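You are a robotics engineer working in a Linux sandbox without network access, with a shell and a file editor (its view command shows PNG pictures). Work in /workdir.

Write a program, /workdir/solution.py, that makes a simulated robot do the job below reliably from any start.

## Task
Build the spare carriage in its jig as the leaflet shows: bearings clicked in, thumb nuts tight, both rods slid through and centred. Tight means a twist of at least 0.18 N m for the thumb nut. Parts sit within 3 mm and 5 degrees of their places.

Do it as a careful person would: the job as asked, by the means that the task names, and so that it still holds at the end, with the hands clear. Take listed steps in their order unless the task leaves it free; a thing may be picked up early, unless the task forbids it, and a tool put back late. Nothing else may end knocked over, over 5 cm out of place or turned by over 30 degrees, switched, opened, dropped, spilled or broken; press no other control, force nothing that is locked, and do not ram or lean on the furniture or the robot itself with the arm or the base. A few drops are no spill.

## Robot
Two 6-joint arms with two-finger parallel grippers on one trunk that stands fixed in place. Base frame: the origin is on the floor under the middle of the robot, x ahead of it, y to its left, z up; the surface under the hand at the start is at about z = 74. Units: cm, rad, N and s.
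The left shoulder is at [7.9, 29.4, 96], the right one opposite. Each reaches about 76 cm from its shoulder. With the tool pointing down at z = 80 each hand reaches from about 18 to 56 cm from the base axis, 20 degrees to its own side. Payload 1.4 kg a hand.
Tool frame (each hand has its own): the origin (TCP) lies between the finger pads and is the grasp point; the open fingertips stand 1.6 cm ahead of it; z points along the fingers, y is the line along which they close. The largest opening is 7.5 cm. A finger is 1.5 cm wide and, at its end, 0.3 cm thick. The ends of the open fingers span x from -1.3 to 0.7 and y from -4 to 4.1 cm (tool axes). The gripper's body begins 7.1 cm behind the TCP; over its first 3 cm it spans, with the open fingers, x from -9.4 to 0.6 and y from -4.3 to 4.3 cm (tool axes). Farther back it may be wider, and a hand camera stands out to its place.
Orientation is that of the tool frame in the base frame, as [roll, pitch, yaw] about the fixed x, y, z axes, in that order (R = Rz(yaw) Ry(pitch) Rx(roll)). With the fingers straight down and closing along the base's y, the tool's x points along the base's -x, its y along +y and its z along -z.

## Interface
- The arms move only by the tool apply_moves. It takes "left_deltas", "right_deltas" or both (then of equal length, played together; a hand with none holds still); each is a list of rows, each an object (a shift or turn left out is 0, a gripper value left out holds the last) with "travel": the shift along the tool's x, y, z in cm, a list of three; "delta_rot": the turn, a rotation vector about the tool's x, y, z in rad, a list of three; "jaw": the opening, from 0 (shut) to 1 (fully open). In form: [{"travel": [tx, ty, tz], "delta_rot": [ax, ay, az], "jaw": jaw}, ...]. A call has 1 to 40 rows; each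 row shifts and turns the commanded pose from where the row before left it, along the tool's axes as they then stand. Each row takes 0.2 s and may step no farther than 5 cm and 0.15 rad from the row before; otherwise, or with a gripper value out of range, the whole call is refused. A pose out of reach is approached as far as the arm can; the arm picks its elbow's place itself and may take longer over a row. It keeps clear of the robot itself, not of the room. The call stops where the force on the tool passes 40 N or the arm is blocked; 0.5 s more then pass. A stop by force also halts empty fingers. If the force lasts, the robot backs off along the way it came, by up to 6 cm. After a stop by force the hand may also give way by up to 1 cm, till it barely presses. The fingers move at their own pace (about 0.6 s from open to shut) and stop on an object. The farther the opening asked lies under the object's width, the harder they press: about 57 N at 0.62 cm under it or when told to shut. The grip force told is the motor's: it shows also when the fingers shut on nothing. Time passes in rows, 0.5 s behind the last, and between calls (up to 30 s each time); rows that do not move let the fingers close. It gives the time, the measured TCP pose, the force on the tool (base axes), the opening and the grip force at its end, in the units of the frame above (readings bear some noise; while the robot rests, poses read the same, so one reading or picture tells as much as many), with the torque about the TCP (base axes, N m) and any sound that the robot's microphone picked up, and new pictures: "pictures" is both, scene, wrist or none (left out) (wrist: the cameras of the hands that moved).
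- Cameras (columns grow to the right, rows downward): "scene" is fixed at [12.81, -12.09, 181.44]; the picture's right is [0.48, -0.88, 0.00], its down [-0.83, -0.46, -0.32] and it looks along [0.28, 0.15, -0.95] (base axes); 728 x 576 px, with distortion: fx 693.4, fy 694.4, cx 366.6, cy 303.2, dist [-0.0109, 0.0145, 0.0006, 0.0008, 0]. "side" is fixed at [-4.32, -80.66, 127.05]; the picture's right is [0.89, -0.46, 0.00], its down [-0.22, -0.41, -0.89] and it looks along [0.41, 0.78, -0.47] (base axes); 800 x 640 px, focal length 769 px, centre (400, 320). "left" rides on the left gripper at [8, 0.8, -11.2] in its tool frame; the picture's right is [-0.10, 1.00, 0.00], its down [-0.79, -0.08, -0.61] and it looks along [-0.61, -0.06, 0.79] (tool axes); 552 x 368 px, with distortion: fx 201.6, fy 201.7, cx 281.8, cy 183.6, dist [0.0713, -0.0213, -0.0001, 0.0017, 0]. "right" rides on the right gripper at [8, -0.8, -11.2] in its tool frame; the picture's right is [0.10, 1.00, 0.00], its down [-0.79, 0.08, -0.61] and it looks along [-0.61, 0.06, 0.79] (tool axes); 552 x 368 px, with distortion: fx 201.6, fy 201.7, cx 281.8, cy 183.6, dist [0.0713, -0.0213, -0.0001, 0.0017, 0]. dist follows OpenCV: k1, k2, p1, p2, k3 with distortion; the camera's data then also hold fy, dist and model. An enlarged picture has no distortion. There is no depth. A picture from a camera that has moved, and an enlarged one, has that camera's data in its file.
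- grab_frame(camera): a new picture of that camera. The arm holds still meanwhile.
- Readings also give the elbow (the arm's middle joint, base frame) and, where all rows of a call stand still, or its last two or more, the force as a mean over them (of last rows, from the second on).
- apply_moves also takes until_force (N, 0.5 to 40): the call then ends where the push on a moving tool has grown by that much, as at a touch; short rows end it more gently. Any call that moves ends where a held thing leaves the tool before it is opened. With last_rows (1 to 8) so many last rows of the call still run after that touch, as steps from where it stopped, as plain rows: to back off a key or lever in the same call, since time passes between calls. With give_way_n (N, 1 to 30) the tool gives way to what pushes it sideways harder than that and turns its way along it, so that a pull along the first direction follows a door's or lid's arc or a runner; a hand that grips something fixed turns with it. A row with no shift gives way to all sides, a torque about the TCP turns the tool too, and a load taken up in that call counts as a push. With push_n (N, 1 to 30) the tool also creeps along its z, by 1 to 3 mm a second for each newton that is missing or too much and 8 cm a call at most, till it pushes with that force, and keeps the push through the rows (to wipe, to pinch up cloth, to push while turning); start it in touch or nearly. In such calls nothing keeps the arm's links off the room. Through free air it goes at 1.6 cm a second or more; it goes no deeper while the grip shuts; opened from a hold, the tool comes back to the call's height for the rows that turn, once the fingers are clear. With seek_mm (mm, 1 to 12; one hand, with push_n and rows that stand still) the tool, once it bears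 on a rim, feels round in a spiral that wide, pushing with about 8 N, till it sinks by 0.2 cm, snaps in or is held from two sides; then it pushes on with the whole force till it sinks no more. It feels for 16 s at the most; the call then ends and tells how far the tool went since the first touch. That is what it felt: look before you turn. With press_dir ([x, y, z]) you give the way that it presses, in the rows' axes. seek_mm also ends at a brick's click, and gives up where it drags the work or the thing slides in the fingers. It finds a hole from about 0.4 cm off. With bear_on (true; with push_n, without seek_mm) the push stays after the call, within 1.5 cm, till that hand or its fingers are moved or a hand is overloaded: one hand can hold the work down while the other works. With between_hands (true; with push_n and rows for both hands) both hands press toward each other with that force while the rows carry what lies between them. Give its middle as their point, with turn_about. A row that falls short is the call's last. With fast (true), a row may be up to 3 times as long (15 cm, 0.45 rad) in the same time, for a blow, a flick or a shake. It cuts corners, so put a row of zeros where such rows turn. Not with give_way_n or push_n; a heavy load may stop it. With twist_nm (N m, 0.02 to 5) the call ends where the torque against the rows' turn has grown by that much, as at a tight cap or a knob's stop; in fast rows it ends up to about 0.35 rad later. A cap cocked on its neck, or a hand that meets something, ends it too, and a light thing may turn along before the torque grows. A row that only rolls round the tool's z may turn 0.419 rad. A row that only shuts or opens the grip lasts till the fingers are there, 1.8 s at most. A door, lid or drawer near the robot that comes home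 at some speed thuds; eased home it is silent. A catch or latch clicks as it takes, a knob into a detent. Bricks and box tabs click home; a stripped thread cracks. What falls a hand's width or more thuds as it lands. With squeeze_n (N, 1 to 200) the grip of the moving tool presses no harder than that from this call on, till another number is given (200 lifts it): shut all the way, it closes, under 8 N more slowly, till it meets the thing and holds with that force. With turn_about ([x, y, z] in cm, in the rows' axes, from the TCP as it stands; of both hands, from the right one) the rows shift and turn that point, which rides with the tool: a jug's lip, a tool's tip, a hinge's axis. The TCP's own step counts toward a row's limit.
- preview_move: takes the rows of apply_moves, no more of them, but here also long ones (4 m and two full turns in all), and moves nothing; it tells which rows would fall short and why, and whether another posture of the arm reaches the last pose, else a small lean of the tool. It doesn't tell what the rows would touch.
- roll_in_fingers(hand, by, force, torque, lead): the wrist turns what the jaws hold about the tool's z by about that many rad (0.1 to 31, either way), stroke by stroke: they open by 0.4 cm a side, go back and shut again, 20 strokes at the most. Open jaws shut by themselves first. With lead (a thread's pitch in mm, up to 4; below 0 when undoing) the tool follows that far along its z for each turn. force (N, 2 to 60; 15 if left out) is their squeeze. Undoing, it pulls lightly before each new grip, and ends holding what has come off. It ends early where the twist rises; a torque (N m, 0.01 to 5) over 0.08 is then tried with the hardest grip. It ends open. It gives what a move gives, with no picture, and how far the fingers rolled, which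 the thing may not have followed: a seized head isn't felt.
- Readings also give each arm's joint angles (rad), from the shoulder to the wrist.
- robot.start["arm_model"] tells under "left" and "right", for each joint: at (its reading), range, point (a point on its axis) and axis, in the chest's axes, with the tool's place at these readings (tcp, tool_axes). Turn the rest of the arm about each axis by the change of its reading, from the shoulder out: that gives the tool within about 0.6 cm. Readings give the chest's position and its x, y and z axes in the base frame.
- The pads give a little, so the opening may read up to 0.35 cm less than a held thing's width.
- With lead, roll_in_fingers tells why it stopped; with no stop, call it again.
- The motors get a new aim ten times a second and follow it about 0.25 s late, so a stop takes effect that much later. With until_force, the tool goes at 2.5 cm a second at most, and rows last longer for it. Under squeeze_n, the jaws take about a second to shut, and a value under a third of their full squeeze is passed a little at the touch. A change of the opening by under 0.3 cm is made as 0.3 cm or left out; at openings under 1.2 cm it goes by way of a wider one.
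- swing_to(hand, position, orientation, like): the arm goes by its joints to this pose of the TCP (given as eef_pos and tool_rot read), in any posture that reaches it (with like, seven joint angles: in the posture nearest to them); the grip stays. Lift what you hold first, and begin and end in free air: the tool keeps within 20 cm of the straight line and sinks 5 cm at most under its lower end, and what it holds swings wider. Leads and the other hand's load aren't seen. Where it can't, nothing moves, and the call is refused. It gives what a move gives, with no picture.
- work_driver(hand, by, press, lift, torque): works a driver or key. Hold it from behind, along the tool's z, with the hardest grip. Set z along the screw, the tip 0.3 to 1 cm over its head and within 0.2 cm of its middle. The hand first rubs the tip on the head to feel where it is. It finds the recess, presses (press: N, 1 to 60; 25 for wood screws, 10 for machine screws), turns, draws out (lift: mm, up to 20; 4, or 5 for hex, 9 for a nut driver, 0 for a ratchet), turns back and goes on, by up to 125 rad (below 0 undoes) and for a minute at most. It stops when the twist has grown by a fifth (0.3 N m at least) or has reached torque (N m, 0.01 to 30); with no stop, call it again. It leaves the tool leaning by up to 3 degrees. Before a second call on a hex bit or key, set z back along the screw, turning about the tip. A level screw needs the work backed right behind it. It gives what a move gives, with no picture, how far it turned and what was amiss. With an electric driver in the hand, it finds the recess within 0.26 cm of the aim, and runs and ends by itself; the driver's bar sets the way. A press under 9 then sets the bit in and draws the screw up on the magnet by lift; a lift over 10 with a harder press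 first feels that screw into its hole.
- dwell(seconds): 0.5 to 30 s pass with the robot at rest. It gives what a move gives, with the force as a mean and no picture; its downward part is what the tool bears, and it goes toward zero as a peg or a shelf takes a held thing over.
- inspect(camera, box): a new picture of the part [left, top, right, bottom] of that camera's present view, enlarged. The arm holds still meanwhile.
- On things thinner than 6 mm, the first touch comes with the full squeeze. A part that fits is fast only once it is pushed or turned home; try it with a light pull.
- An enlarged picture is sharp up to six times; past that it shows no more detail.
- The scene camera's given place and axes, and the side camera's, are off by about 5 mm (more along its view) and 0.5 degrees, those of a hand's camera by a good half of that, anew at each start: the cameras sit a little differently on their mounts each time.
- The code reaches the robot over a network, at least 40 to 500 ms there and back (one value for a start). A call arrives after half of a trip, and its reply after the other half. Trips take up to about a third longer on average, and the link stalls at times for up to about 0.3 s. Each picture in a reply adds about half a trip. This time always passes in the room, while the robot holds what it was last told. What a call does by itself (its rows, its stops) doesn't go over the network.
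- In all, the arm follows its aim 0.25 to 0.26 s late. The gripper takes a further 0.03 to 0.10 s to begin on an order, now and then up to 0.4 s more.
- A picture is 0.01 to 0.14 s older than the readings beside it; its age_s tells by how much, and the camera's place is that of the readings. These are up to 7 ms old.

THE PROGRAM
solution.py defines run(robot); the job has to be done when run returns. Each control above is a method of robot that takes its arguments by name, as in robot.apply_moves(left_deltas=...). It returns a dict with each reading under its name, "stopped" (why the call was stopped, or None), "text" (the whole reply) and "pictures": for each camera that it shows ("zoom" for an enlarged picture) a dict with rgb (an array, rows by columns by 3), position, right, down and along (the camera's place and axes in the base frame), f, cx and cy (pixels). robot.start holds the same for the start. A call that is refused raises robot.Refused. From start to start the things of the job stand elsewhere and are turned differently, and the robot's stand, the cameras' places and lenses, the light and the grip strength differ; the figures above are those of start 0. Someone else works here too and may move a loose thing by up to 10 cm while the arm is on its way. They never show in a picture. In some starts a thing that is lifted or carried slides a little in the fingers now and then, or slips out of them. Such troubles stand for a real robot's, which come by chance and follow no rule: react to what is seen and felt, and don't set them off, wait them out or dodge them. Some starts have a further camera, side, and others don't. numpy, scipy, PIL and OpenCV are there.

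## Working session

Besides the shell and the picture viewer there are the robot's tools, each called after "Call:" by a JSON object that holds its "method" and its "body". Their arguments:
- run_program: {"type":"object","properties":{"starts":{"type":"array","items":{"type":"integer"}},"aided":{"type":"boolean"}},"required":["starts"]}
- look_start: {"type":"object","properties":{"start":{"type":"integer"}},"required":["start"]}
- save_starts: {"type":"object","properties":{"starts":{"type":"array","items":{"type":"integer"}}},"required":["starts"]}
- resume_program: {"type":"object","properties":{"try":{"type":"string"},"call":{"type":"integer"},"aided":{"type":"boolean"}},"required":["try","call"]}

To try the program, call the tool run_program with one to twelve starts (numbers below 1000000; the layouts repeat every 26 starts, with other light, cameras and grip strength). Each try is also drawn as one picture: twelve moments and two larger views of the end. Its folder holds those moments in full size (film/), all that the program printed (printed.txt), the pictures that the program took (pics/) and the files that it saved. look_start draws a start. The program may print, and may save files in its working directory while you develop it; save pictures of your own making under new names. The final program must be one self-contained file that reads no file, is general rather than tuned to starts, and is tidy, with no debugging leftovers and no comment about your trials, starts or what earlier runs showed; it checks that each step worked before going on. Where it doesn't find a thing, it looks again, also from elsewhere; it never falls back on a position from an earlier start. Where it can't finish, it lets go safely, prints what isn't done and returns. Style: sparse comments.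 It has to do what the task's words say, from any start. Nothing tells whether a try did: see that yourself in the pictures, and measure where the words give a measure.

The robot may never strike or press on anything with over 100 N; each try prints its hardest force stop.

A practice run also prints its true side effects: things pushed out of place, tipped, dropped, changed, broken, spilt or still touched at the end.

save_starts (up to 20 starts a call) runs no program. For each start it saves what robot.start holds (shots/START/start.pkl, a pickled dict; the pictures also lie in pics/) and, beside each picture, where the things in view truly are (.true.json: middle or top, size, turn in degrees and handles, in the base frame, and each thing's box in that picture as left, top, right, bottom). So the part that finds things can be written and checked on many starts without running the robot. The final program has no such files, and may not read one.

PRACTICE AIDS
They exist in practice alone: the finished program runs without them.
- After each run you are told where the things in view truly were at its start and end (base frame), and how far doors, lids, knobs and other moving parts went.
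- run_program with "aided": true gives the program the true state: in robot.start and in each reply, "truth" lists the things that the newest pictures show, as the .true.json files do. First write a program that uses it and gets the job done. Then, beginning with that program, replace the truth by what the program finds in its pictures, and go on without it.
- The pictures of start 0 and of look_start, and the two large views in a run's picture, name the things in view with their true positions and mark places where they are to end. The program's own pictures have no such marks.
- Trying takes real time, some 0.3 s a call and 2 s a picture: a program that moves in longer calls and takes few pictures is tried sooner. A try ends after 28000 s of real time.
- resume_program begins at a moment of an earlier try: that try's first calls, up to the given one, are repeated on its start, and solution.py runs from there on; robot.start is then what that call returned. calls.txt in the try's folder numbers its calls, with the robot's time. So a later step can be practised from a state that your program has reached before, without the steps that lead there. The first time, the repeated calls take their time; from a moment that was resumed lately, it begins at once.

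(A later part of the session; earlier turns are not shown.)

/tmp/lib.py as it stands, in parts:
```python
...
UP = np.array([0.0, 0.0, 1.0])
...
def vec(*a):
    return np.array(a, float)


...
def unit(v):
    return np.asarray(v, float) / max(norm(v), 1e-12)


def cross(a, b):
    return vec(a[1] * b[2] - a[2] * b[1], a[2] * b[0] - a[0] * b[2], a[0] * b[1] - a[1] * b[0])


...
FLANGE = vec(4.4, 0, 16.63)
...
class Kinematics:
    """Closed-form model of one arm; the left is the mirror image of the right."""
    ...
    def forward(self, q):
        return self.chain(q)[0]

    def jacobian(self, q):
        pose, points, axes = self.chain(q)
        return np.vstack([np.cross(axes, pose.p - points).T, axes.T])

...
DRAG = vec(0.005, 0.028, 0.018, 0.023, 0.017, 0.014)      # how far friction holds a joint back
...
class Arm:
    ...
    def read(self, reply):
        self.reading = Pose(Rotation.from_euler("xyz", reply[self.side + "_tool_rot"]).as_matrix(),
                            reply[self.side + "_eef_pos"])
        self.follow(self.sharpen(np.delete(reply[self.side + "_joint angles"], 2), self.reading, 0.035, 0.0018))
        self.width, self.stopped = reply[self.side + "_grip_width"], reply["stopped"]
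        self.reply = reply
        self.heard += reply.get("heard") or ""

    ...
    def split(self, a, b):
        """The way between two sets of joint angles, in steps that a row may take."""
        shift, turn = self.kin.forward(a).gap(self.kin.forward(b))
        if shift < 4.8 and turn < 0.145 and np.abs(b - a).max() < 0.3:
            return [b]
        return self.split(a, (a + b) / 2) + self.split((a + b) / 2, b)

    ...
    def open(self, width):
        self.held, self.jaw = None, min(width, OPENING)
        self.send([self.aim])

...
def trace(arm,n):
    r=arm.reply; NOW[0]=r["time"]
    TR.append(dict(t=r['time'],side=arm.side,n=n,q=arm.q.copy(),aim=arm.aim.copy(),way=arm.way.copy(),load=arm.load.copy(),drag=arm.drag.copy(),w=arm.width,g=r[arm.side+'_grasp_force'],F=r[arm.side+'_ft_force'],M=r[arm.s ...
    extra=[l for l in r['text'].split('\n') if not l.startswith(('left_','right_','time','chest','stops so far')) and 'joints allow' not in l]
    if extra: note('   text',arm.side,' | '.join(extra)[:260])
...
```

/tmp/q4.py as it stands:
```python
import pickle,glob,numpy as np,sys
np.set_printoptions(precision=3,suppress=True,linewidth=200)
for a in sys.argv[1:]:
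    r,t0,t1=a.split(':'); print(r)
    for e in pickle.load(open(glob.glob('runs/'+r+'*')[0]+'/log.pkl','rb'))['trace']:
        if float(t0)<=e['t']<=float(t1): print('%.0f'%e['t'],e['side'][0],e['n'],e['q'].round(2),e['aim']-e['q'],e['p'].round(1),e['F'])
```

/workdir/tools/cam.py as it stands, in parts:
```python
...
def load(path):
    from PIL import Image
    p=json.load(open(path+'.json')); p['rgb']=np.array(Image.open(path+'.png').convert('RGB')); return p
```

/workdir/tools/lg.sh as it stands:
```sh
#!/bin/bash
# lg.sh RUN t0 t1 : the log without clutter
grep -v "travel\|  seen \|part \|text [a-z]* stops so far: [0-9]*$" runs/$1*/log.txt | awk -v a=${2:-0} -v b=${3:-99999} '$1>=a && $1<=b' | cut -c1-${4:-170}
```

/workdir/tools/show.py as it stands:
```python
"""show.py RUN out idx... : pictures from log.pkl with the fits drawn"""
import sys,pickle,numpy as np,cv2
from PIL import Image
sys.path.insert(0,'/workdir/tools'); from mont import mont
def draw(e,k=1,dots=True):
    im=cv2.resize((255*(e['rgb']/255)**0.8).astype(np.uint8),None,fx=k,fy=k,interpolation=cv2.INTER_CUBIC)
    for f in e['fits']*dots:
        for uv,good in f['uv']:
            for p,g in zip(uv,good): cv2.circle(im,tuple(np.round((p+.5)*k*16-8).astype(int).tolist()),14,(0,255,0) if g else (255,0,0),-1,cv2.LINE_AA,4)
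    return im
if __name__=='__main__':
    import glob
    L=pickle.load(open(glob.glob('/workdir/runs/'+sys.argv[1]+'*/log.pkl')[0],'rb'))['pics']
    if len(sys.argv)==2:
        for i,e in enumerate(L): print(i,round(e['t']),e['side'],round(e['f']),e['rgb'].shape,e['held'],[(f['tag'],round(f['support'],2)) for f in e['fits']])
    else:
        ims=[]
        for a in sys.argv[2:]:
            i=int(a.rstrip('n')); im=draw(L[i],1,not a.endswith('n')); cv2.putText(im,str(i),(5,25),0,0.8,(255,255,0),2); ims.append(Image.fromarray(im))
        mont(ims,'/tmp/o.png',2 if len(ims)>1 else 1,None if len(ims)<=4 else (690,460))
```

View /tmp/o.png

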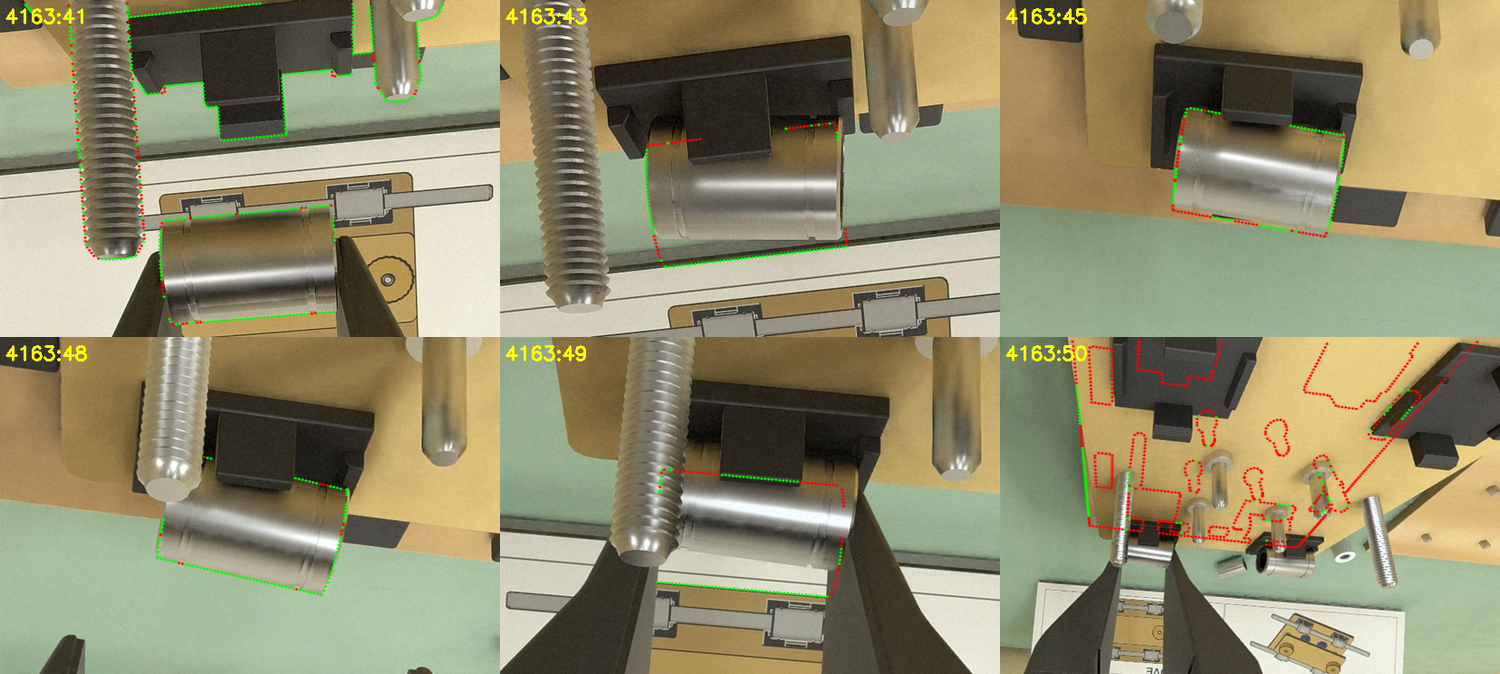

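```bash
cd /workdir; f(){ tools/lg.sh $1 $2 $3 175 | grep -v "glimpse\|sight .*sup 0.[89]\|register 0.[89]\|held [a-z]* 0.[6-9]\|line up\|lined\|  press\| press \|at grip\|seen at nut\|regrip\| turn " | sed -E 's/ c[0-9]+ / /; s/  +/ /g' | cut -c1-140; }; f 022_start4169 158 392 | head -48; echo ...; grep -E "sight|register" runs/022_start4169/log.txt | awk '{s=($3=="sight")?$8:$4; if (s<0.7) print}' | head -4 | cut -c1-150
```

```text
 159 NOT DONE bearing
 159 plan bearing [61.82 3.69 77.35] [-0.01 1. 0. ] left margin 1.00 merit 1.74 z [ 0.73 0.01 -0.68] y [-0.01 1. 0. ]
 161 measure bearing 0.75 115 [-0.06 0.06 0.01] [-0. 1. 0.01]
 161 plan bearing [61.75 3.75 77.35] [-0. 1. 0.] left margin 1.00 merit 1.67 z [ 0.73 0. -0.68] y [-0. 1. 0.]
 164 measure bearing 0.76 70 [-0.1 0.03 -0.24] [ 0.1 0.99 -0.06]
 170 shut 2.99 of 2.40
 173 plan bearing [61.65 3.78 77.35] [0.1 1. 0. ] left margin 1.00 merit 1.72 z [ 0.69 -0.07 -0.72] y [0.1 1. 0. ]
 175 measure bearing 0.75 106 [ 0.02 -0.08 0.08] [ 0.05 1. -0.02]
 175 plan bearing [61.67 3.7 77.35] [0.05 1. 0. ] left margin 1.00 merit 1.66 z [ 0.73 -0.03 -0.68] y [0.05 1. 0. ]
 178 measure bearing 0.86 69 [ 0.04 -0.08 -0.16] [ 0.02 1. -0. ]
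 187 shut 2.99 of 2.40
 190 plan bearing [56.18 11.13 75.21] [-0.26 0.86 0.44] left margin None merit 3.03 z [ 0.15 -0.48 -0.87] y [0.96 0.3 0. ]
 197 refit parts board [0.82] 218 own 0.82 219 [-0.19 -0.21 0.12 0.05 -0.17 -0.14]
 197 plan bearing [55.72 11.11 75.2 ] [0.04 0.9 0.44] left margin None merit 2.37 z [ 0.08 -0.57 -0.82] y [0.99 0.13 0. ]
 201 measure bearing 0.64 212 [-0.03 0.11 0.12] [0.03 0.9 0.44]
 208 shut 1.38 of 1.50
 211 held bearing 0.59 208 27 [-0. 0.05 -0.01 1.06 -1.6 0.54] w 1.38
 211 stage [44.95 4.16 75.85] [0.02 0.97 0.23]
 224 plan bearing [45.23 3.4 74.75] [0.02 1. 0. ] left margin None merit 4.83 z [ 0.17 -0. -0.98] y [0.02 1. 0. ]
 233 plan bearing [44.95 3.07 74.75] [0.03 1. 0. ] left margin None merit 4.74 z [ 0.17 -0.01 -0.98] y [0.03 1. 0. ]
 237 measure bearing 0.62 150 [0.1 0.03 0.1 ] [ 0.01 1. -0.01]
 244 shut 2.37 of 2.40
 246 stage [44.49 3.48 75.99] [-0.01 1. 0. ]
 256 plan bearing [45.16 3.57 74.75] [-0.01 1. 0. ] left margin None merit 4.75 z [ 0.17 0. -0.98] y [-0.01 1. 0. ]
 259 plan bearing [44.93 3.48 74.75] [0.02 1. 0. ] left margin None merit 4.75 z [ 0.17 -0. -0.98] y [0.02 1. 0. ]
 264 measure bearing 0.84 140 [ 0.2 0.05 -0.03] [-0.02 1. 0.03]
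 271 shut 2.37 of 2.40
 273 stage [44.93 3.49 76.08] [-0. 1. -0.]
 284 plan bearing [45.21 3.33 74.75] [-0. 1. -0.] left margin None merit 4.77 z [ 0.17 0. -0.98] y [-0. 1. 0.]
 288 plan bearing [45.1 3.2 74.75] [-0. 1. 0.] left margin None merit 4.75 z [ 0.17 0. -0.98] y [-0. 1. 0.]
 293 measure bearing 0.73 172 [-0.09 0.05 0.02] [ 0. 1. -0.]
 298 shut 2.37 of 2.40
 300 stage [44.92 3.49 75.96] [ 0. 1. -0.]
 310 plan bearing [45.11 3.44 74.75] [ 0.01 1. -0. ] left margin None merit 4.76 z [ 0.17 -0. -0.98] y [0.01 1. 0. ]
 313 plan bearing [45.13 3.24 74.89] [ 0.11 0.99 -0.12] left margin None merit 4.66 z [ 0.17 -0.02 -0.98] y [0.11 0.99 0. ]
 318 measure bearing 0.83 167 [-0.15 0.1 -0.2 ] [ 0.06 1. -0.02]
 325 shut 2.37 of 2.40
 327 stage [44.85 3.5 75.98] [-0. 1. -0.01]
 336 plan bearing [44.92 3.53 74.75] [-0. 1. -0.] left margin None merit 4.74 z [ 0.17 0. -0.98] y [-0. 1. 0.]
 340 plan bearing [44.89 3.46 74.75] [-0.02 1. -0. ] left margin None merit 4.74 z [ 0.17 0. -0.98] y [-0.02 1. 0. ]
 344 measure bearing 0.67 173 [-0.08 0.05 0.02] [-0.01 1. -0. ]
 349 shut 2.37 of 2.40
 351 stage [44.87 3.49 76.04] [-0. 1. 0.]
 360 plan bearing [45.14 3.44 74.75] [0. 1. 0.] left margin None merit 4.76 z [ 0.17 -0. -0.98] y [0. 1. 0.]
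 364 plan bearing [45.1 3.42 74.75] [-0.02 1. -0. ] left margin None merit 4.74 z [ 0.17 0. -0.98] y [-0.02 1. 0. ]
 368 measure bearing 0.88 128 [ 0.13 -0.02 -0.2 ] [-0.01 1. 0.02]
 378 shut 2.37 of 2.40
 380 stage [44.95 3.51 75.88] [0.02 1. 0. ]
...
  1273 c792 sight left doubt 0.03 sup 0.23 893 [ 0.01  0.18 -0.02  0.06  0.2  -0.07]
  1276 c796 register 0.09 1492 [-0.12  0.1   0.08] [ 0.02  0.04 -0.02]
  1281 c800 register 0.09 1505 [-0.1   0.1   0.08] [0.   0.04 0.01]
  1285 c804 register 0.09 1359 [-0.03 -0.04 -0.07] [ 0.04 -0.    0.02]
```

```bash
cd /workdir; f(){ tools/lg.sh $1 $2 $3 175 | grep -v "glimpse\|sight .*sup 0.[89]\|held [a-z]* 0.[6-9]\|  press\| press \|at grip\|seen at nut\|regrip" | sed -E 's/ c[0-9]+ / /; s/  +/ /g' | cut -c1-160; }; grep CHECKPOINT runs/022_start4169/log.txt | awk '$1>1000 && $1<1400' | cut -c1-60; f 022_start4169 1150 1275
```

```text
  1014 c659 CHECKPOINT let go call 659
  1014 c660 CHECKPOINT nut call 660
  1039 c675 CHECKPOINT held call 675
  1066 c692 CHECKPOINT let go call 692
  1268 c790 CHECKPOINT held call 790
  1307 c816 CHECKPOINT let go call 816
  1351 c839 CHECKPOINT held call 839
  1383 c862 CHECKPOINT let go call 862
 1150 turn -1.92 False did [-0.01 0.01 -1.91] at [-0.02 -0.06 -0.19] [0.13, 0.08, 0.13] 2.47
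 1164 turn -1.93 False did [ 0. -0. -1.91] at [ 0.13 -0.11 -0.14] [0.12, 0.06, 0.1] 2.47
 1181 turn -1.93 False did [ 0. 0. -1.91] at [ 0.06 -0.08 -0.26] [0.14, 0.05, 0.14] 2.39
 1194 turn -1.93 False did [ 0.01 0. -1.91] at [ 0.14 -0.05 -0.14] [0.13, 0.03, 0.12] 2.47
 1208 turn -1.93 False did [-0. 0.01 -1.91] at [ 0.1 -0.08 -0.18] [0.09, 0.11, 0.1] 2.47
 1225 turn -1.93 False did [ 0.01 0. -1.91] at [ 0.1 -0.08 -0.21] [0.08, 0.09, 0.08] 2.42
 1242 NOT DONE nut
 1242 plan nut [57.63 4.81 79.8 ] [0. 0. 1.] left margin 1.00 merit 3.04 z [ 0.35 -0.6 -0.72] y [0.87 0.5 0. ]
 1249 measure nut 0.94 110 [-0.11 0.2 0.12] [-0. -0.01 1. ]
 1249 plan nut [57.52 5.01 79.45] [-0. -0. 1.] left margin 1.00 merit 2.54 z [ 0.35 -0.6 -0.72] y [0.87 0.5 0. ]
 1254 measure nut 0.95 106 [0.03 0.08 0.03] [-0.01 -0.01 1. ]
 1266 shut 2.50 of 2.60
 1268 CHECKPOINT held call 790
 1273 sight left doubt 0.03 sup 0.23 893 [ 0.01 0.18 -0.02 0.06 0.2 -0.07]
```

```bash
cd /workdir; tools/lg.sh 022_start4169 1050 1243 175 | grep -v "glimpse\|sight .*sup 0.[89]\|held [a-z]* 0.[6-9]" | sed -E 's/ c[0-9]+ / /; s/  +/ /g' | cut -c1-130 | awk 'NR<12 || /regrip|seen at/' | tail -42; python tools/show.py 022_start4169 | awk '$2>=1205 && $2<=1260'
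```

```text
 1053 lined [-0.03 -0.06 0.05]
 1055 feel 0 -0.03 0.54 0.01 lead 0.15 [-0.3, -1.8, 4.3]
 1058 feel 0 0.41 -0.26 0.13 lead 0.16 [8.3, -2.8, -2.7]
 1061 turn -0.90 False did [ 0.01 -0. -0.89] at [ 0.06 -0.1 -0.16] [0.02, -0.02, 0.11] 2.47
 1066 CHECKPOINT let go call 692
 1066 strokes left 45.00 33.99 -76.01
 1074 sight left doubt 0.05 sup 0.77 596 [ 0.07 0.1 -0.06 0.39 -0.55 -0.44]
 1076 seen at nut [0.97 0.97 0.36] 105 [-0.17 -0.02 0.68 0.92 -0.76 0.34]
 1081 regrip [-0.02 -0.04 0.11] 2.44
 1086 turn -1.92 False did [ 0. 0. -1.91] at [ 0.05 -0.03 -0.12] [0.1, 0.01, 0.09] 2.44
 1093 seen at nut [0.98 0.28 0.97] 105 [-0.16 -0.18 0.61 0.83 -1.02 -0.16]
 1098 regrip [-0.05 0.01 -0.3 ] 2.44
 1109 seen at nut [0.92 0.61 0.37] 104 [-0.15 -0.15 0.57 0.99 -1.11 -0.12]
 1114 regrip [0.17 0.04 0.21] 2.47
 1126 seen at nut [1. 0.99 0.43] 103 [-0.12 -0.22 0.55 0.87 -0.95 -0.46]
 1129 regrip [-0.03 0.06 -0.02] 2.42
 1140 seen at nut [0.96 0.97 0.39] 104 [-0.11 -0.19 0.51 0.83 -0.9 0.25]
 1145 regrip [ 0.09 -0.04 0.44] 2.47
 1157 seen at nut [0.98 0.98 0.39] 104 [-0.16 -0.19 0.48 0.9 -0.98 0.21]
 1159 regrip [0.09 0.11 0.05] 2.47
 1171 seen at nut [0.98 0.98 0.37] 103 [-0.11 -0.19 0.45 0.93 -0.85 0.21]
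 1176 regrip [-0.03 -0.03 -0.6 ] 2.39
 1188 seen at nut [0.98 0.96 0.34] 105 [-0.13 -0.15 0.44 0.8 -0.91 -0.13]
 1190 regrip [-0.13 0.01 -0.18] 2.47
 1202 seen at nut [0.98 0.28 0.98] 106 [-0.12 -0.16 0.38 0.84 -0.9 -0.29]
 1204 regrip [-0.09 -0.02 -0.24] 2.47
 1216 seen at nut [0.9 0.9 0.33] 105 [-0.11 -0.18 0.37 0.99 -1.01 0.05]
 1220 regrip [-0.16 -0.05 -0.48] 2.42
 1232 seen at nut [0.98 0.96 0.5 ] 108 [-0.14 -0.18 0.35 0.78 -0.77 0.46]
 1237 regrip [-0.64 0.42 -1.23] 0.00
181 1216 left 675 (372, 552, 3) None [('seated', 0.9)]
182 1232 left 675 (372, 552, 3) None [('seated', 0.98)]
183 1249 left 594 (372, 552, 3) None [('glimpse', 0.66)]
184 1249 left 672 (372, 552, 3) None [('measure', 0.94)]
185 1254 left 674 (372, 552, 3) None [('measure', 0.95)]
```

```bash
cd /workdir; cat tools/tr.py | head -20; python tools/tr.py 022_start4169 1214 1243 | cut -c1-200; python /tmp/q4.py 022_start4169:1226:1238 2>&1 | cut -c1-200 | head
```

```text
exec(open('/tmp/lib.py').read())
import sys,glob
L=pickle.load(open(glob.glob('/workdir/runs/'+sys.argv[1]+'*/log.pkl')[0],'rb'))['trace']
t0,t1=float(sys.argv[2]),float(sys.argv[3])
np.set_printoptions(precision=3,suppress=True,linewidth=250)
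for e in L:
    if t0<=e['t']<=t1:
        k=Kinematics(e['side'],vec(6,30 if e['side']=='left' else -30,96))
        d=twist(k.forward(e['q']),k.forward(e['aim']))
        print('%.0f'%e['t'],e['n'],'lag',e['aim']-e['q'],'off',np.round(d[:3],1),np.round(norm(d[3:]),2),'p',np.round(e['p'],2),'F',e['F'],'M',e['M'],'w',e['w'])
1216 19 lag [0.001 0.009 0.016 0.009 0.013 0.01 ] off [-0.6  0.5 -1. ] 0.03 p [57.19  4.21 81.25] F [-9.4, 7.8, 0.6] M [-0.07, -0.02, -0.1] w 3.77
1217 2 lag [-0.003  0.005  0.019  0.     0.017 -0.001] off [-0.3  0.8 -0.7] 0.03 p [56.71  4.54 80.56] F [-12.4, 9.6, 0.5] M [-0.1, -0.01, -0.02] w 3.77
1219 2 lag [-0.003 -0.019  0.016  0.003  0.015  0.   ] off [0.  0.5 0.6] 0.02 p [57.24  4.31 81.53] F [-7.8, 6.7, -1.2] M [-0.11, -0.01, -0.04] w 3.77
1220 2 lag [-0.003 -0.018  0.017 -0.001  0.008 -0.   ] off [0.  0.4 0.6] 0.01 p [57.21  4.45 81.57] F [-5.9, 4.3, -0.5] M [-0.08, -0.11, -0.05] w 2.42
1225 18 lag [-0.016  0.038 -0.005  0.057 -0.012 -0.036] off [-1.2  1.2 -2.1] 0.07 p [57.52  5.24 81.36] F [-11.8, 1.4, 3.5] M [0.08, 0.09, 0.08] w 2.42
1226 3 lag [-0.005  0.003 -0.003  0.004  0.003 -0.004] off [ 0.1  0.3 -0.1] 0.01 p [57.49  5.2  81.33] F [-8.1, 1.7, -0.5] M [0.0, 0.01, -0.1] w 2.42
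1228 1 lag [-0.004  0.002 -0.001  0.003  0.003 -0.004] off [ 0.1  0.3 -0.1] 0.01 p [57.52  5.2  81.37] F [-7.6, 1.5, -0.1] M [0.0, 0.0, -0.01] w 3.82
1232 19 lag [ 0.004  0.003  0.029 -0.003  0.017  0.012] off [-0.6  0.4 -0.9] 0.03 p [57.3   4.32 81.32] F [-11.6, 9.2, 1.3] M [-0.09, -0.01, -0.07] w 3.82
1234 2 lag [ 0.004 -0.005  0.045 -0.005 -0.001 -0.   ] off [-0.9  0.3 -1.1] 0.04 p [57.29  4.31 81.03] F [-6.6, 5.8, 0.8] M [-0.06, -0.06, 0.02] w 3.82
1235 2 lag [-0.004 -0.027  0.048 -0.015 -0.001  0.004] off [-0.3  0.4  0.1] 0.01 p [57.63  4.06 82.13] F [-9.0, 6.4, -0.9] M [-0.03, -0.1, -0.02] w 3.82
1237 2 lag [-0.004 -0.026  0.054 -0.021 -0.002 -0.002] off [-0.3  0.5 -0.1] 0.01 p [57.68  4.01 82.3 ] F [-0.5, 1.7, 0.2] M [-0.04, 0.0, -0.02] w 0.0
1239 3 lag [-0.001 -0.002  0.03  -0.01   0.    -0.001] off [-0.4  0.3 -0.7] 0.02 p [58.05  3.72 83.08] F [-9.9, 8.8, -0.9] M [-0.04, -0.03, -0.06] w 0.0
1240 1 lag [-0.001 -0.008  0.05  -0.017 -0.001 -0.001] off [-0.6  0.4 -1. ] 0.03 p [58.23  3.59 83.36] F [-5.7, 5.9, 0.0] M [-0.06, -0.06, -0.07] w 3.8
1242 6 lag [-0.004 -0.037  0.11  -0.051 -0.001 -0.001] off [-0.4  0.5 -1.1] 0.02 p [58.57  3.35 87.07] F [-8.4, 6.5, 0.3] M [-0.06, -0.1, -0.03] w 3.8
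022_start4169
1226 l 3 [ 0.29  1.08  0.96  0.66  0.85 -0.81] [-0.005  0.003 -0.003  0.004  0.003 -0.004] [57.5  5.2 81.3] [-8.1, 1.7, -0.5]
1228 l 1 [ 0.29  1.08  0.96  0.66  0.85 -0.81] [-0.004  0.002 -0.001  0.003  0.003 -0.004] [57.5  5.2 81.4] [-7.6, 1.5, -0.1]
1232 l 19 [0.57 1.16 0.8  0.81 2.21 1.06] [ 0.004  0.003  0.029 -0.003  0.017  0.012] [57.3  4.3 81.3] [-11.6, 9.2, 1.3]
1234 l 2 [0.57 1.18 0.77 0.84 2.21 1.06] [ 0.004 -0.005  0.045 -0.005 -0.001 -0.   ] [57.3  4.3 81. ] [-6.6, 5.8, 0.8]
1235 l 2 [0.57 1.18 0.72 0.87 2.21 1.08] [-0.004 -0.027  0.048 -0.015 -0.001  0.004] [57.6  4.1 82.1] [-9.0, 6.4, -0.9]
1237 l 2 [0.57 1.18 0.71 0.88 2.21 1.09] [-0.004 -0.026  0.054 -0.021 -0.002 -0.002] [57.7  4.  82.3] [-0.5, 1.7, 0.2]
```

```bash
cd /workdir; cat > /tmp/s4.py <<'P'
exec(open('/tmp/lib.py').read())
import sys
np.set_printoptions(precision=2,suppress=True,linewidth=250)
for r in sys.argv[1:]:
    T=pickle.load(open('runs/022_start%s/trace.pkl'%r,'rb')); C=[l.split() for l in open('runs/022_start%s/calls.txt'%r)]
    sw=[float(c[1]) for c in C if len(c)>3 and c[3]=='swing_to']
    print(r); out=[]
    for i,e in enumerate(T):
        if e['n']>=12 and not e['load'].any() and i and not T[i-1]['load'].any():
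            k=Kinematics(e['side'],vec(6,30 if e['side']=='left' else -30,96))
            s=e['aim']-e['q']-e['way']*DRAG; d=k.jacobian(e['q'])@s
            t0=max([t for t in sw if t<e['t']]); n=sum(t0<x['t']<=e['t'] for x in T); rows=sum(x['n'] for x in T if t0<x['t']<=e['t'])
            o=unit((k.forward(e['q']).p-k.base)*(1,1,0)); c=k.forward(e['q'])(-FLANGE); dc=d[:3]+cross(d[3:],c-k.forward(e['q']).p)
            out.append('%.0f:%d/%d r%.2f t%.2f'%(e['t'],n,rows,dc@o,dc@cross(UP,o)))
    print(' | '.join(o for o in out if 1040<float(o.split(':')[0])<1400))
P
python /tmp/s4.py 4169 4170 4176
```

```text
4169
1074:51/307 r-0.09 t-0.04 | 1093:59/360 r-0.02 t0.06 | 1109:66/407 r-0.14 t-0.10 | 1126:73/454 r-0.06 t-0.11 | 1140:78/498 r-0.11 t0.02 | 1157:85/546 r-0.07 t0.12 | 1171:90/590 r-0.14 t0.23 | 1188:97/637 r-0.08 t0.03 | 1202:102/680 r-0.17 t0.10 | 1216:107/723 r-0.24 t0.22 | 1232:114/770 r-0.31 t0.09 | 1249:121/811 r-0.40 t0.60 | 1273:133/861 r0.03 t0.25 | 1314:151/963 r-0.19 t0.18 | 1335:160/1013 r-0.28 t0.54 | 1390:183/1136 r-0.10 t0.04
4170
1049:50/395 r0.11 t-0.23 | 1065:56/445 r0.13 t-0.18 | 1081:61/493 r-0.01 t-0.17 | 1097:67/543 r0.12 t-0.17 | 1114:74/595 r0.12 t-0.17 | 1131:80/645 r0.19 t-0.21 | 1146:85/693 r0.22 t-0.21 | 1163:91/743 r0.25 t-0.19 | 1180:97/793 r0.20 t-0.18 | 1198:104/845 r0.20 t-0.34 | 1217:111/897 r0.22 t-0.32 | 1234:118/949 r0.10 t-0.29 | 1253:125/1001 r0.18 t-0.26 | 1269:131/1051 r0.10 t-0.26 | 1291:142/1109 r0.16 t-0.27 | 1313:155/1154 r0.02 t-0.21 | 1336:165/1213 r0.24 t-0.09 | 1366:178/1290 r0.24 t-0.18 | 1387:187/1345 r0.33 t-0.29
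4176
1049:8/76 r0.06 t-0.08 | 1072:18/129 r-0.07 t-0.15 | 1095:25/207 r0.05 t0.03 | 1116:32/279 r-0.00 t-0.03 | 1138:38/350 r0.03 t0.03 | 1159:45/422 r0.04 t-0.02 | 1179:51/492 r0.04 t0.03 | 1199:56/560 r0.10 t0.11 | 1218:61/629 r0.10 t0.13 | 1238:66/698 r0.01 t0.04 | 1257:71/766 r-0.02 t0.09 | 1277:76/835 r0.04 t0.07 | 1296:81/903 r-0.02 t0.06 | 1314:86/970 r0.09 t0.09 | 1335:94/1029 r0.37 t0.12 | 1344:1/35 r0.02 t-0.11 | 1366:9/85 r0.09 t0.04
```

```bash
cd /workdir; grep -E "NOT DONE|SETBACK|STUCK|pop|thud" runs/022_*/log.txt | grep -v 4165 | grep -v 4163 | sed -E 's/runs.022_start//; s/.log.txt//; s/ c[0-9]+ / /; s/  +/ /g' | cut -c1-110; f(){ tools/lg.sh $1 $2 $3 175 | grep -v "glimpse\|sight .*sup 0.[89]\|register 0.[89]\|held [a-z]* 0.[6-9]\|line up\|lined\|  press\| press \|at grip\|seen at nut\|regrip\| turn " | sed -E 's/ c[0-9]+ / /; s/  +/ /g' | cut -c1-140; }; f 022_start4171 186 300
```

```text
4162: 684 SETBACK the cover slipped out
4169: 159 NOT DONE bearing
4169: 389 STUCK no bearing could be fetched
4169: 1242 NOT DONE nut
4169: 1330 NOT DONE nut
4169: 1424 NOT DONE nut
4169: 1530 NOT DONE nut
4169: 1613 NOT DONE nut
4169: 1697 NOT DONE nut
4169: 1771 NOT DONE nut
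4169: 1881 NOT DONE nut
4169: 2211 STUCK no nut could be found
4169: 2522 STUCK no nut could be found
4170: 272 NOT DONE bearing
4170: 324 NOT DONE bearing
4170: 379 NOT DONE bearing
4170: 439 NOT DONE bearing
4171: 107 SETBACK stopped in row 2 (left hand): the held thing left the tool; the commanded pose is now the me
4171: 190 NOT DONE bearing
4171: 359 SETBACK stopped in row 2 (left hand): the force on the tool passed its limit at 40 N (the readings a
4171: 716 STUCK no bearing could be found
4171: 1764 NOT DONE nut
4171: 2067 NOT DONE nut
4171: 2224 STUCK no nut could be found
4171: 2367 NOT DONE rod
4171: 2618 STUCK a rod could not be centred
4182: 651 SETBACK the nut slipped out
4182: 731 SETBACK the nut slipped out
4182: 1057 NOT DONE nut
4182: 1580 STUCK no nut could be found
4182: 1616 SETBACK the rod slipped out
4182: 1912 STUCK no rod could be found
 186 text right stopped in row 4 (right hand): the arm was blocked (hand on something outside); the commanded pose is now the measured one
 190 NOT DONE bearing
 190 plan bearing [63.26 -0.3 77.25] [0.01 1. 0.05] right margin 1.00 merit 1.54 z [ 0.77 -0.01 -0.64] y [0.01 1. 0. ]
 193 measure bearing 0.74 136 [-0.21 -0.03 -0.15] [-0.01 1. 0.04]
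 193 plan bearing [63.05 -0.33 77.35] [-0.01 1. -0. ] right margin 1.00 merit 1.63 z [ 0.73 0.01 -0.68] y [-0.01 1. 0. ]
 197 measure bearing 0.78 82 [-0.21 -0.01 -0.43] [0.02 1. 0.01]
 204 shut 3.02 of 2.40
 207 plan bearing [62.84 -0.35 77.35] [ 0.02 1. -0. ] right margin 1.00 merit 1.69 z [ 0.69 -0.01 -0.72] y [0.02 1. 0. ]
 209 measure bearing 0.56 187 [-0.77 -0.16 0.26] [-0.04 1. 0.05]
 209 plan bearing [ 45.83 -12.46 74.75] [ 0.81 0.58 -0. ] left margin 1.00 merit 2.18 z [ 0.33 -0.47 -0.82] y [0.81 0.58 0. ]
 228 plan bearing [ 45.8 -13.02 74.75] [ 0.78 0.62 -0. ] left margin 1.00 merit 2.14 z [ 0.36 -0.45 -0.82] y [0.78 0.62 0. ]
 231 measure bearing 0.84 175 [-0.04 -0.07 -0.13] [ 0.81 0.59 -0.01]
 237 shut 2.35 of 2.40
 239 CHECKPOINT held call 148
 247 register 0.75 1050 [ 0.05 -0.15 -0.05] [-0.06 -0.08 -0.21]
 260 on clip [-0.38 0.2 -1.24]
 262 register 0.76 1376 [0.09 0.07 0.11] [-0.06 -0.13 -0.03]
 274 on clip [-0.89 0.39 -0.79]
 276 register 0.72 1204 [-0.21 -0. -0.04] [0.12 0.11 0.57]
 278 register 0.79 1122 [ 0.03 -0.02 -0.03] [-0.03 -0.02 0.08]
 290 on clip [-0.43 0.19 -1.16]
 298 CHECKPOINT let go call 194
 298 seen at bearing [0.78 0.39] 67 [ 0.01 0.01 -0.07 0.64 0.03 -5.19]
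 298 click left 47.00 67.49
```

```bash
cd /workdir; g(){ tools/lg.sh $1 $2 $3 175 | grep -v "glimpse\|sight .*sup 0.[89]\|held [a-z]* 0.[6-9]" | sed -E 's/ c[0-9]+ / /; s/  +/ /g' | cut -c1-140; }; g 022_start4171 1715 1766; echo; g 022_start4182 985 1075
```

```text
 1720 seen at nut [0.84 0.31 0.84] 102 [-0.09 -0.28 0.51 1.28 -0.1 0.82]
 1724 regrip [-0.09 -0.08 -0.1 ] 2.45
 1729 turn -2.27 False did [ 0. -0. -2.27] at [ 0.1 0.03 -0.08] [0.1, 0.09, 0.1] 2.45
 1737 seen at nut [0.83 0.29 0.83] 102 [-0.05 -0.27 0.46 1.26 -0.13 1.51]
 1740 regrip [ 0.01 -0.02 -0.09] 2.45
 1745 turn -2.28 False did [-0.01 -0. -2.27] at [ 0.03 -0.03 -0.11] [0.07, 0.08, 0.12] 2.42
 1753 seen at nut [0.9 0.3 0.89] 100 [-0.03 -0.28 0.44 1.19 -0.01 1.36]
 1759 regrip [-0.36 -0.48 -0.9 ] 0.00
 1764 NOT DONE nut
 1764 plan nut [58.77 -8.61 79.89] [0. 0. 1.] right margin 1.00 merit 3.21 z [ 0.4 0.14 -0.91] y [-0.34 0.94 0. ]

 988 at grip [-0.03 0.03 -0.09]
 990 shut 2.42 of 2.60
 992 CHECKPOINT held call 623
 999 register 0.75 1561 [-0.01 -0.08 0.07] [-0.27 -0.1 -0.06]
 999 line up [-0.03 -0.05 -1.37]
 1006 lined [-0.1 0.05 -0.3 ]
 1009 feel 0 -0.51 0.16 0.03 lead 0.15 [5.1, -3.8, 11.0]
 1011 feel 0 -0.63 0.14 0.03 lead 0.49 [12.5, -5.5, 3.1]
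 1013 feel 0.10 -0.66 0.17 0.00 lead 0.58 [-7.2, 1.7, 3.8]
 1016 feel -0.10 -0.63 -0.02 0.03 lead 0.60 [12.9, -5.2, 2.8]
 1019 feel 0.20 -0.66 0.03 -0.01 lead 0.60 [-8.5, 2.7, 4.1]
 1021 feel -0.20 -0.66 -0.13 0.04 lead 0.60 [13.7, -4.4, 2.3]
 1024 feel None -0.66 -0.08 -0.02 lead 0.60 [-13.9, 4.0, 3.2]
 1027 turn -0.90 False did [-0. 0.01 -0.9 ] at [-0.24 0.25 -0.01] [0.04, -0.13, 0.12] 2.42
 1032 CHECKPOINT let go call 645
 1032 strokes left 15.00 58.08 -101.92
 1044 sight left doubt 0.05 sup 0.77 665 [ 0.03 0.03 0.12 0.03 -0.45 0.03]
 1046 seen at nut [0.09 0.08 0.05] 102 [-0.01 0.02 0.87 -0.44 -0.17 0.17]
 1052 regrip [-0.3 0.11 -0.41] 0.00
 1057 NOT DONE nut
 1057 plan nut [53.76 10.78 80.09] [0. 0. 1.] left margin 1.00 merit 3.34 z [ 0.32 -0.12 -0.94] y [0.34 0.94 0. ]
 1064 measure nut 0.24 84 [0.48 0.38 0.29] [-0.08 -0.01 1. ]
 1064 plan nut [33.7 34.61 75.02] [-0.3 -0.07 0.95] left margin 1.00 merit 2.49 z [ 0.49 0.12 -0.87] y [-0.23 0.97 0. ]
 1072 plan nut [33.54 34.67 74.65] [-0. -0. 1.] left margin 1.00 merit 2.69 z [ 0.49 0.09 -0.87] y [-0.17 0.98 0. ]
```

```bash
cd /workdir; f(){ tools/lg.sh $1 $2 $3 175 | grep -v "glimpse\|sight .*sup 0.[89]\|register 0.[89]\|line up\|lined\|  press\| press \|seen at nut\|regrip\| turn " | sed -E 's/ c[0-9]+ / /; s/  +/ /g' | cut -c1-130; }; f 022_start4182 630 1000 | grep -v "plan nut" | head -60; python tools/show.py 022_start4182 | awk '$2>=988 && $2<=1066'
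```

```text
 638 measure nut 0.93 102 [-0.09 -0.04 0.04] [-0. -0.01 1. ]
 644 at grip [-0.01 0.01 0.06]
 646 shut 2.47 of 2.60
 648 held nut 0.97 58 1 [-0.05 -0.01 0.11 0.41 -1. -0.17] w 2.47
 648 CHECKPOINT held call 449
 651 text left stopped in row 7 (left hand): the held thing left the tool; the commanded pose is now the measured one
 651 SETBACK the nut slipped out
 659 measure nut 0.07 106 [0.18 0.06 0.3 ] [-0.02 -0.02 1. ]
 667 measure nut 0.86 105 [-0.17 -0.15 -0.05] [ 0. 0.02 -1. ]
 671 at grip [-0.13 0. -0.04]
 672 shut 2.48 of 2.60
 674 held nut 0.85 65 1 [-0. 0.02 0.06 -0.17 2.04 0.86] w 2.48
 674 stage [39.78 -0.19 76.31] [ 0.71 0.69 -0.1 ]
 721 measure nut 0.69 65 [ 0.05 -0.05 0.25] [0.7 0.7 0.15]
 724 at grip [-0.03 0.02 -0.07]
 726 shut 2.48 of 2.60
 728 held nut 0.37 76 27 [-0.03 -0.06 -0.12 0.64 -2.15 -0.79] w 2.47
 728 CHECKPOINT held call 489
 731 text left stopped in row 4 (left hand): the held thing left the tool; the commanded pose is now the measured one
 731 SETBACK the nut slipped out
 753 measure nut 0.02 122 [ 0.12 0.05 -0.2 ] [0.25 0.97 0.01]
 768 measure nut 0.91 101 [-0.02 -0.17 0.09] [ 0. -0.01 -1. ]
 771 at grip [-0.08 0.04 -0.09]
 773 shut 2.48 of 2.60
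 775 held nut 0.79 57 1 [-0.07 0. 0.17 0.45 2.09 0.19] w 2.48
 775 stage [39.89 -0.11 76.52] [ 0.7 0.7 -0.1]
 815 measure nut 0.69 104 [ 0.06 -0.03 0.1 ] [0.1 0.17 0.98]
 817 at grip [ 0.07 -0.08 0.1 ]
 819 shut 2.50 of 2.60
 821 held nut 0.63 104 27 [ 0.05 0. -0.1 2.51 -24.92 -1.46] w 2.50
 821 stage [40.47 0.53 75.72] [0.04 0.03 1. ]
 845 measure nut 0.81 101 [-0.06 -0.09 -0.1 ] [ 0.07 -0.01 1. ]
 851 at grip [ 0.06 -0.03 0.04]
 853 shut 2.44 of 2.60
 855 held nut 0.62 90 27 [ -0.01 -0. 0.06 1.62 -25.02 -0.62] w 2.44
 855 CHECKPOINT held call 546
 859 held nut 0.67 92 1 [ 0.04 0. -0.06 0.7 0.76 -0.1 ] w 2.44
 861 held nut 0.68 94 1 [ 0.02 0. -0.02 0.29 -0. 0.19] w 2.44
 863 held nut 0.69 94 1 [ 0. -0. -0. 0.14 -0.11 0.13] w 2.44
 888 feel 0 -0.42 0.23 0.12 lead 0.15 [5.7, -2.3, 9.9]
 891 feel 0 -0.56 0.21 0.09 lead 0.54 [12.0, -7.1, 1.7]
 894 feel 0.10 -0.38 0.89 0.06 lead 0.05 [-13.7, 5.4, 1.0]
 897 feel -0.10 -0.37 0.81 0.11 lead 0.60 [14.4, -6.2, 2.4]
 898 feel 0.20 0.47 1.27 0.16 lead 0.00 [-9.6, 2.4, 1.0]
 901 held nut 0.67 93 1 [ 0.03 0.01 -0.06 -0.68 0.91 0.1 ] w 2.44
 904 held nut 0.65 97 1 [-0.02 0. 0.02 0.59 -1.18 0.27] w 2.44
 914 feel 0 -0.36 0.09 0.01 lead 0.15 [-1.0, -1.1, 9.1]
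 916 feel 0 -0.58 0.09 0.09 lead 0.44 [12.0, -5.7, 4.1]
 918 feel 0.10 -0.59 0.36 0.06 lead 0.38 [-13.7, 5.6, 2.1]
 920 feel -0.10 -0.58 0.22 0.11 lead 0.60 [14.1, -4.8, 2.2]
 923 feel 0.20 -0.28 1.00 0.07 lead 0.03 [-12.5, 5.7, 0.5]
 926 held nut 0.61 97 1 [ 0.01 0. -0.03 -0.41 0.8 0.25] w 2.44
 926 register 0.78 1600 [-0.06 -0.09 -0.01] [-0.05 0.03 -0.01]
 929 held nut 0.65 97 1 [-0.01 -0. 0.01 0.12 -0.57 0.11] w 2.44
 939 feel 0 -0.47 0.15 0.04 lead 0.15 [3.3, -3.9, 12.7]
 941 feel 0 -0.61 0.15 0.12 lead 0.49 [13.2, -6.9, 2.0]
 943 feel 0.10 -0.57 0.22 0.10 lead 0.53 [-13.2, 5.5, 5.3]
 946 feel -0.10 -0.64 0.04 0.13 lead 0.60 [13.9, -5.5, 2.4]
 948 feel 0.20 -0.57 0.30 0.12 lead 0.59 [-14.2, 4.5, 4.8]
 951 feel -0.20 -0.62 0.09 0.19 lead 0.60 [12.6, -5.9, 1.5]
171 992 left 674 (372, 552, 3) nut [('held', 0.64)]
172 996 left 417 (372, 552, 3) nut [('sight', 0.95)]
173 996 left 674 (372, 552, 3) nut [('held', 0.66)]
174 999 left 675 (372, 552, 3) nut [('held', 0.63), ('reg', 0.75)]
175 999 left 598 (372, 552, 3) nut [('reg', 0.75)]
176 1044 left 329 (372, 552, 3) None [('sight', 0.77)]
177 1046 left 674 (372, 552, 3) None [('seated', 0.09)]
178 1064 left 640 (372, 552, 3) None [('glimpse', 0.6)]
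179 1064 left 674 (372, 552, 3) None [('measure', 0.24)]
180 1064 left 276 (372, 552, 3) None [('glimpse', 0.78)]
```

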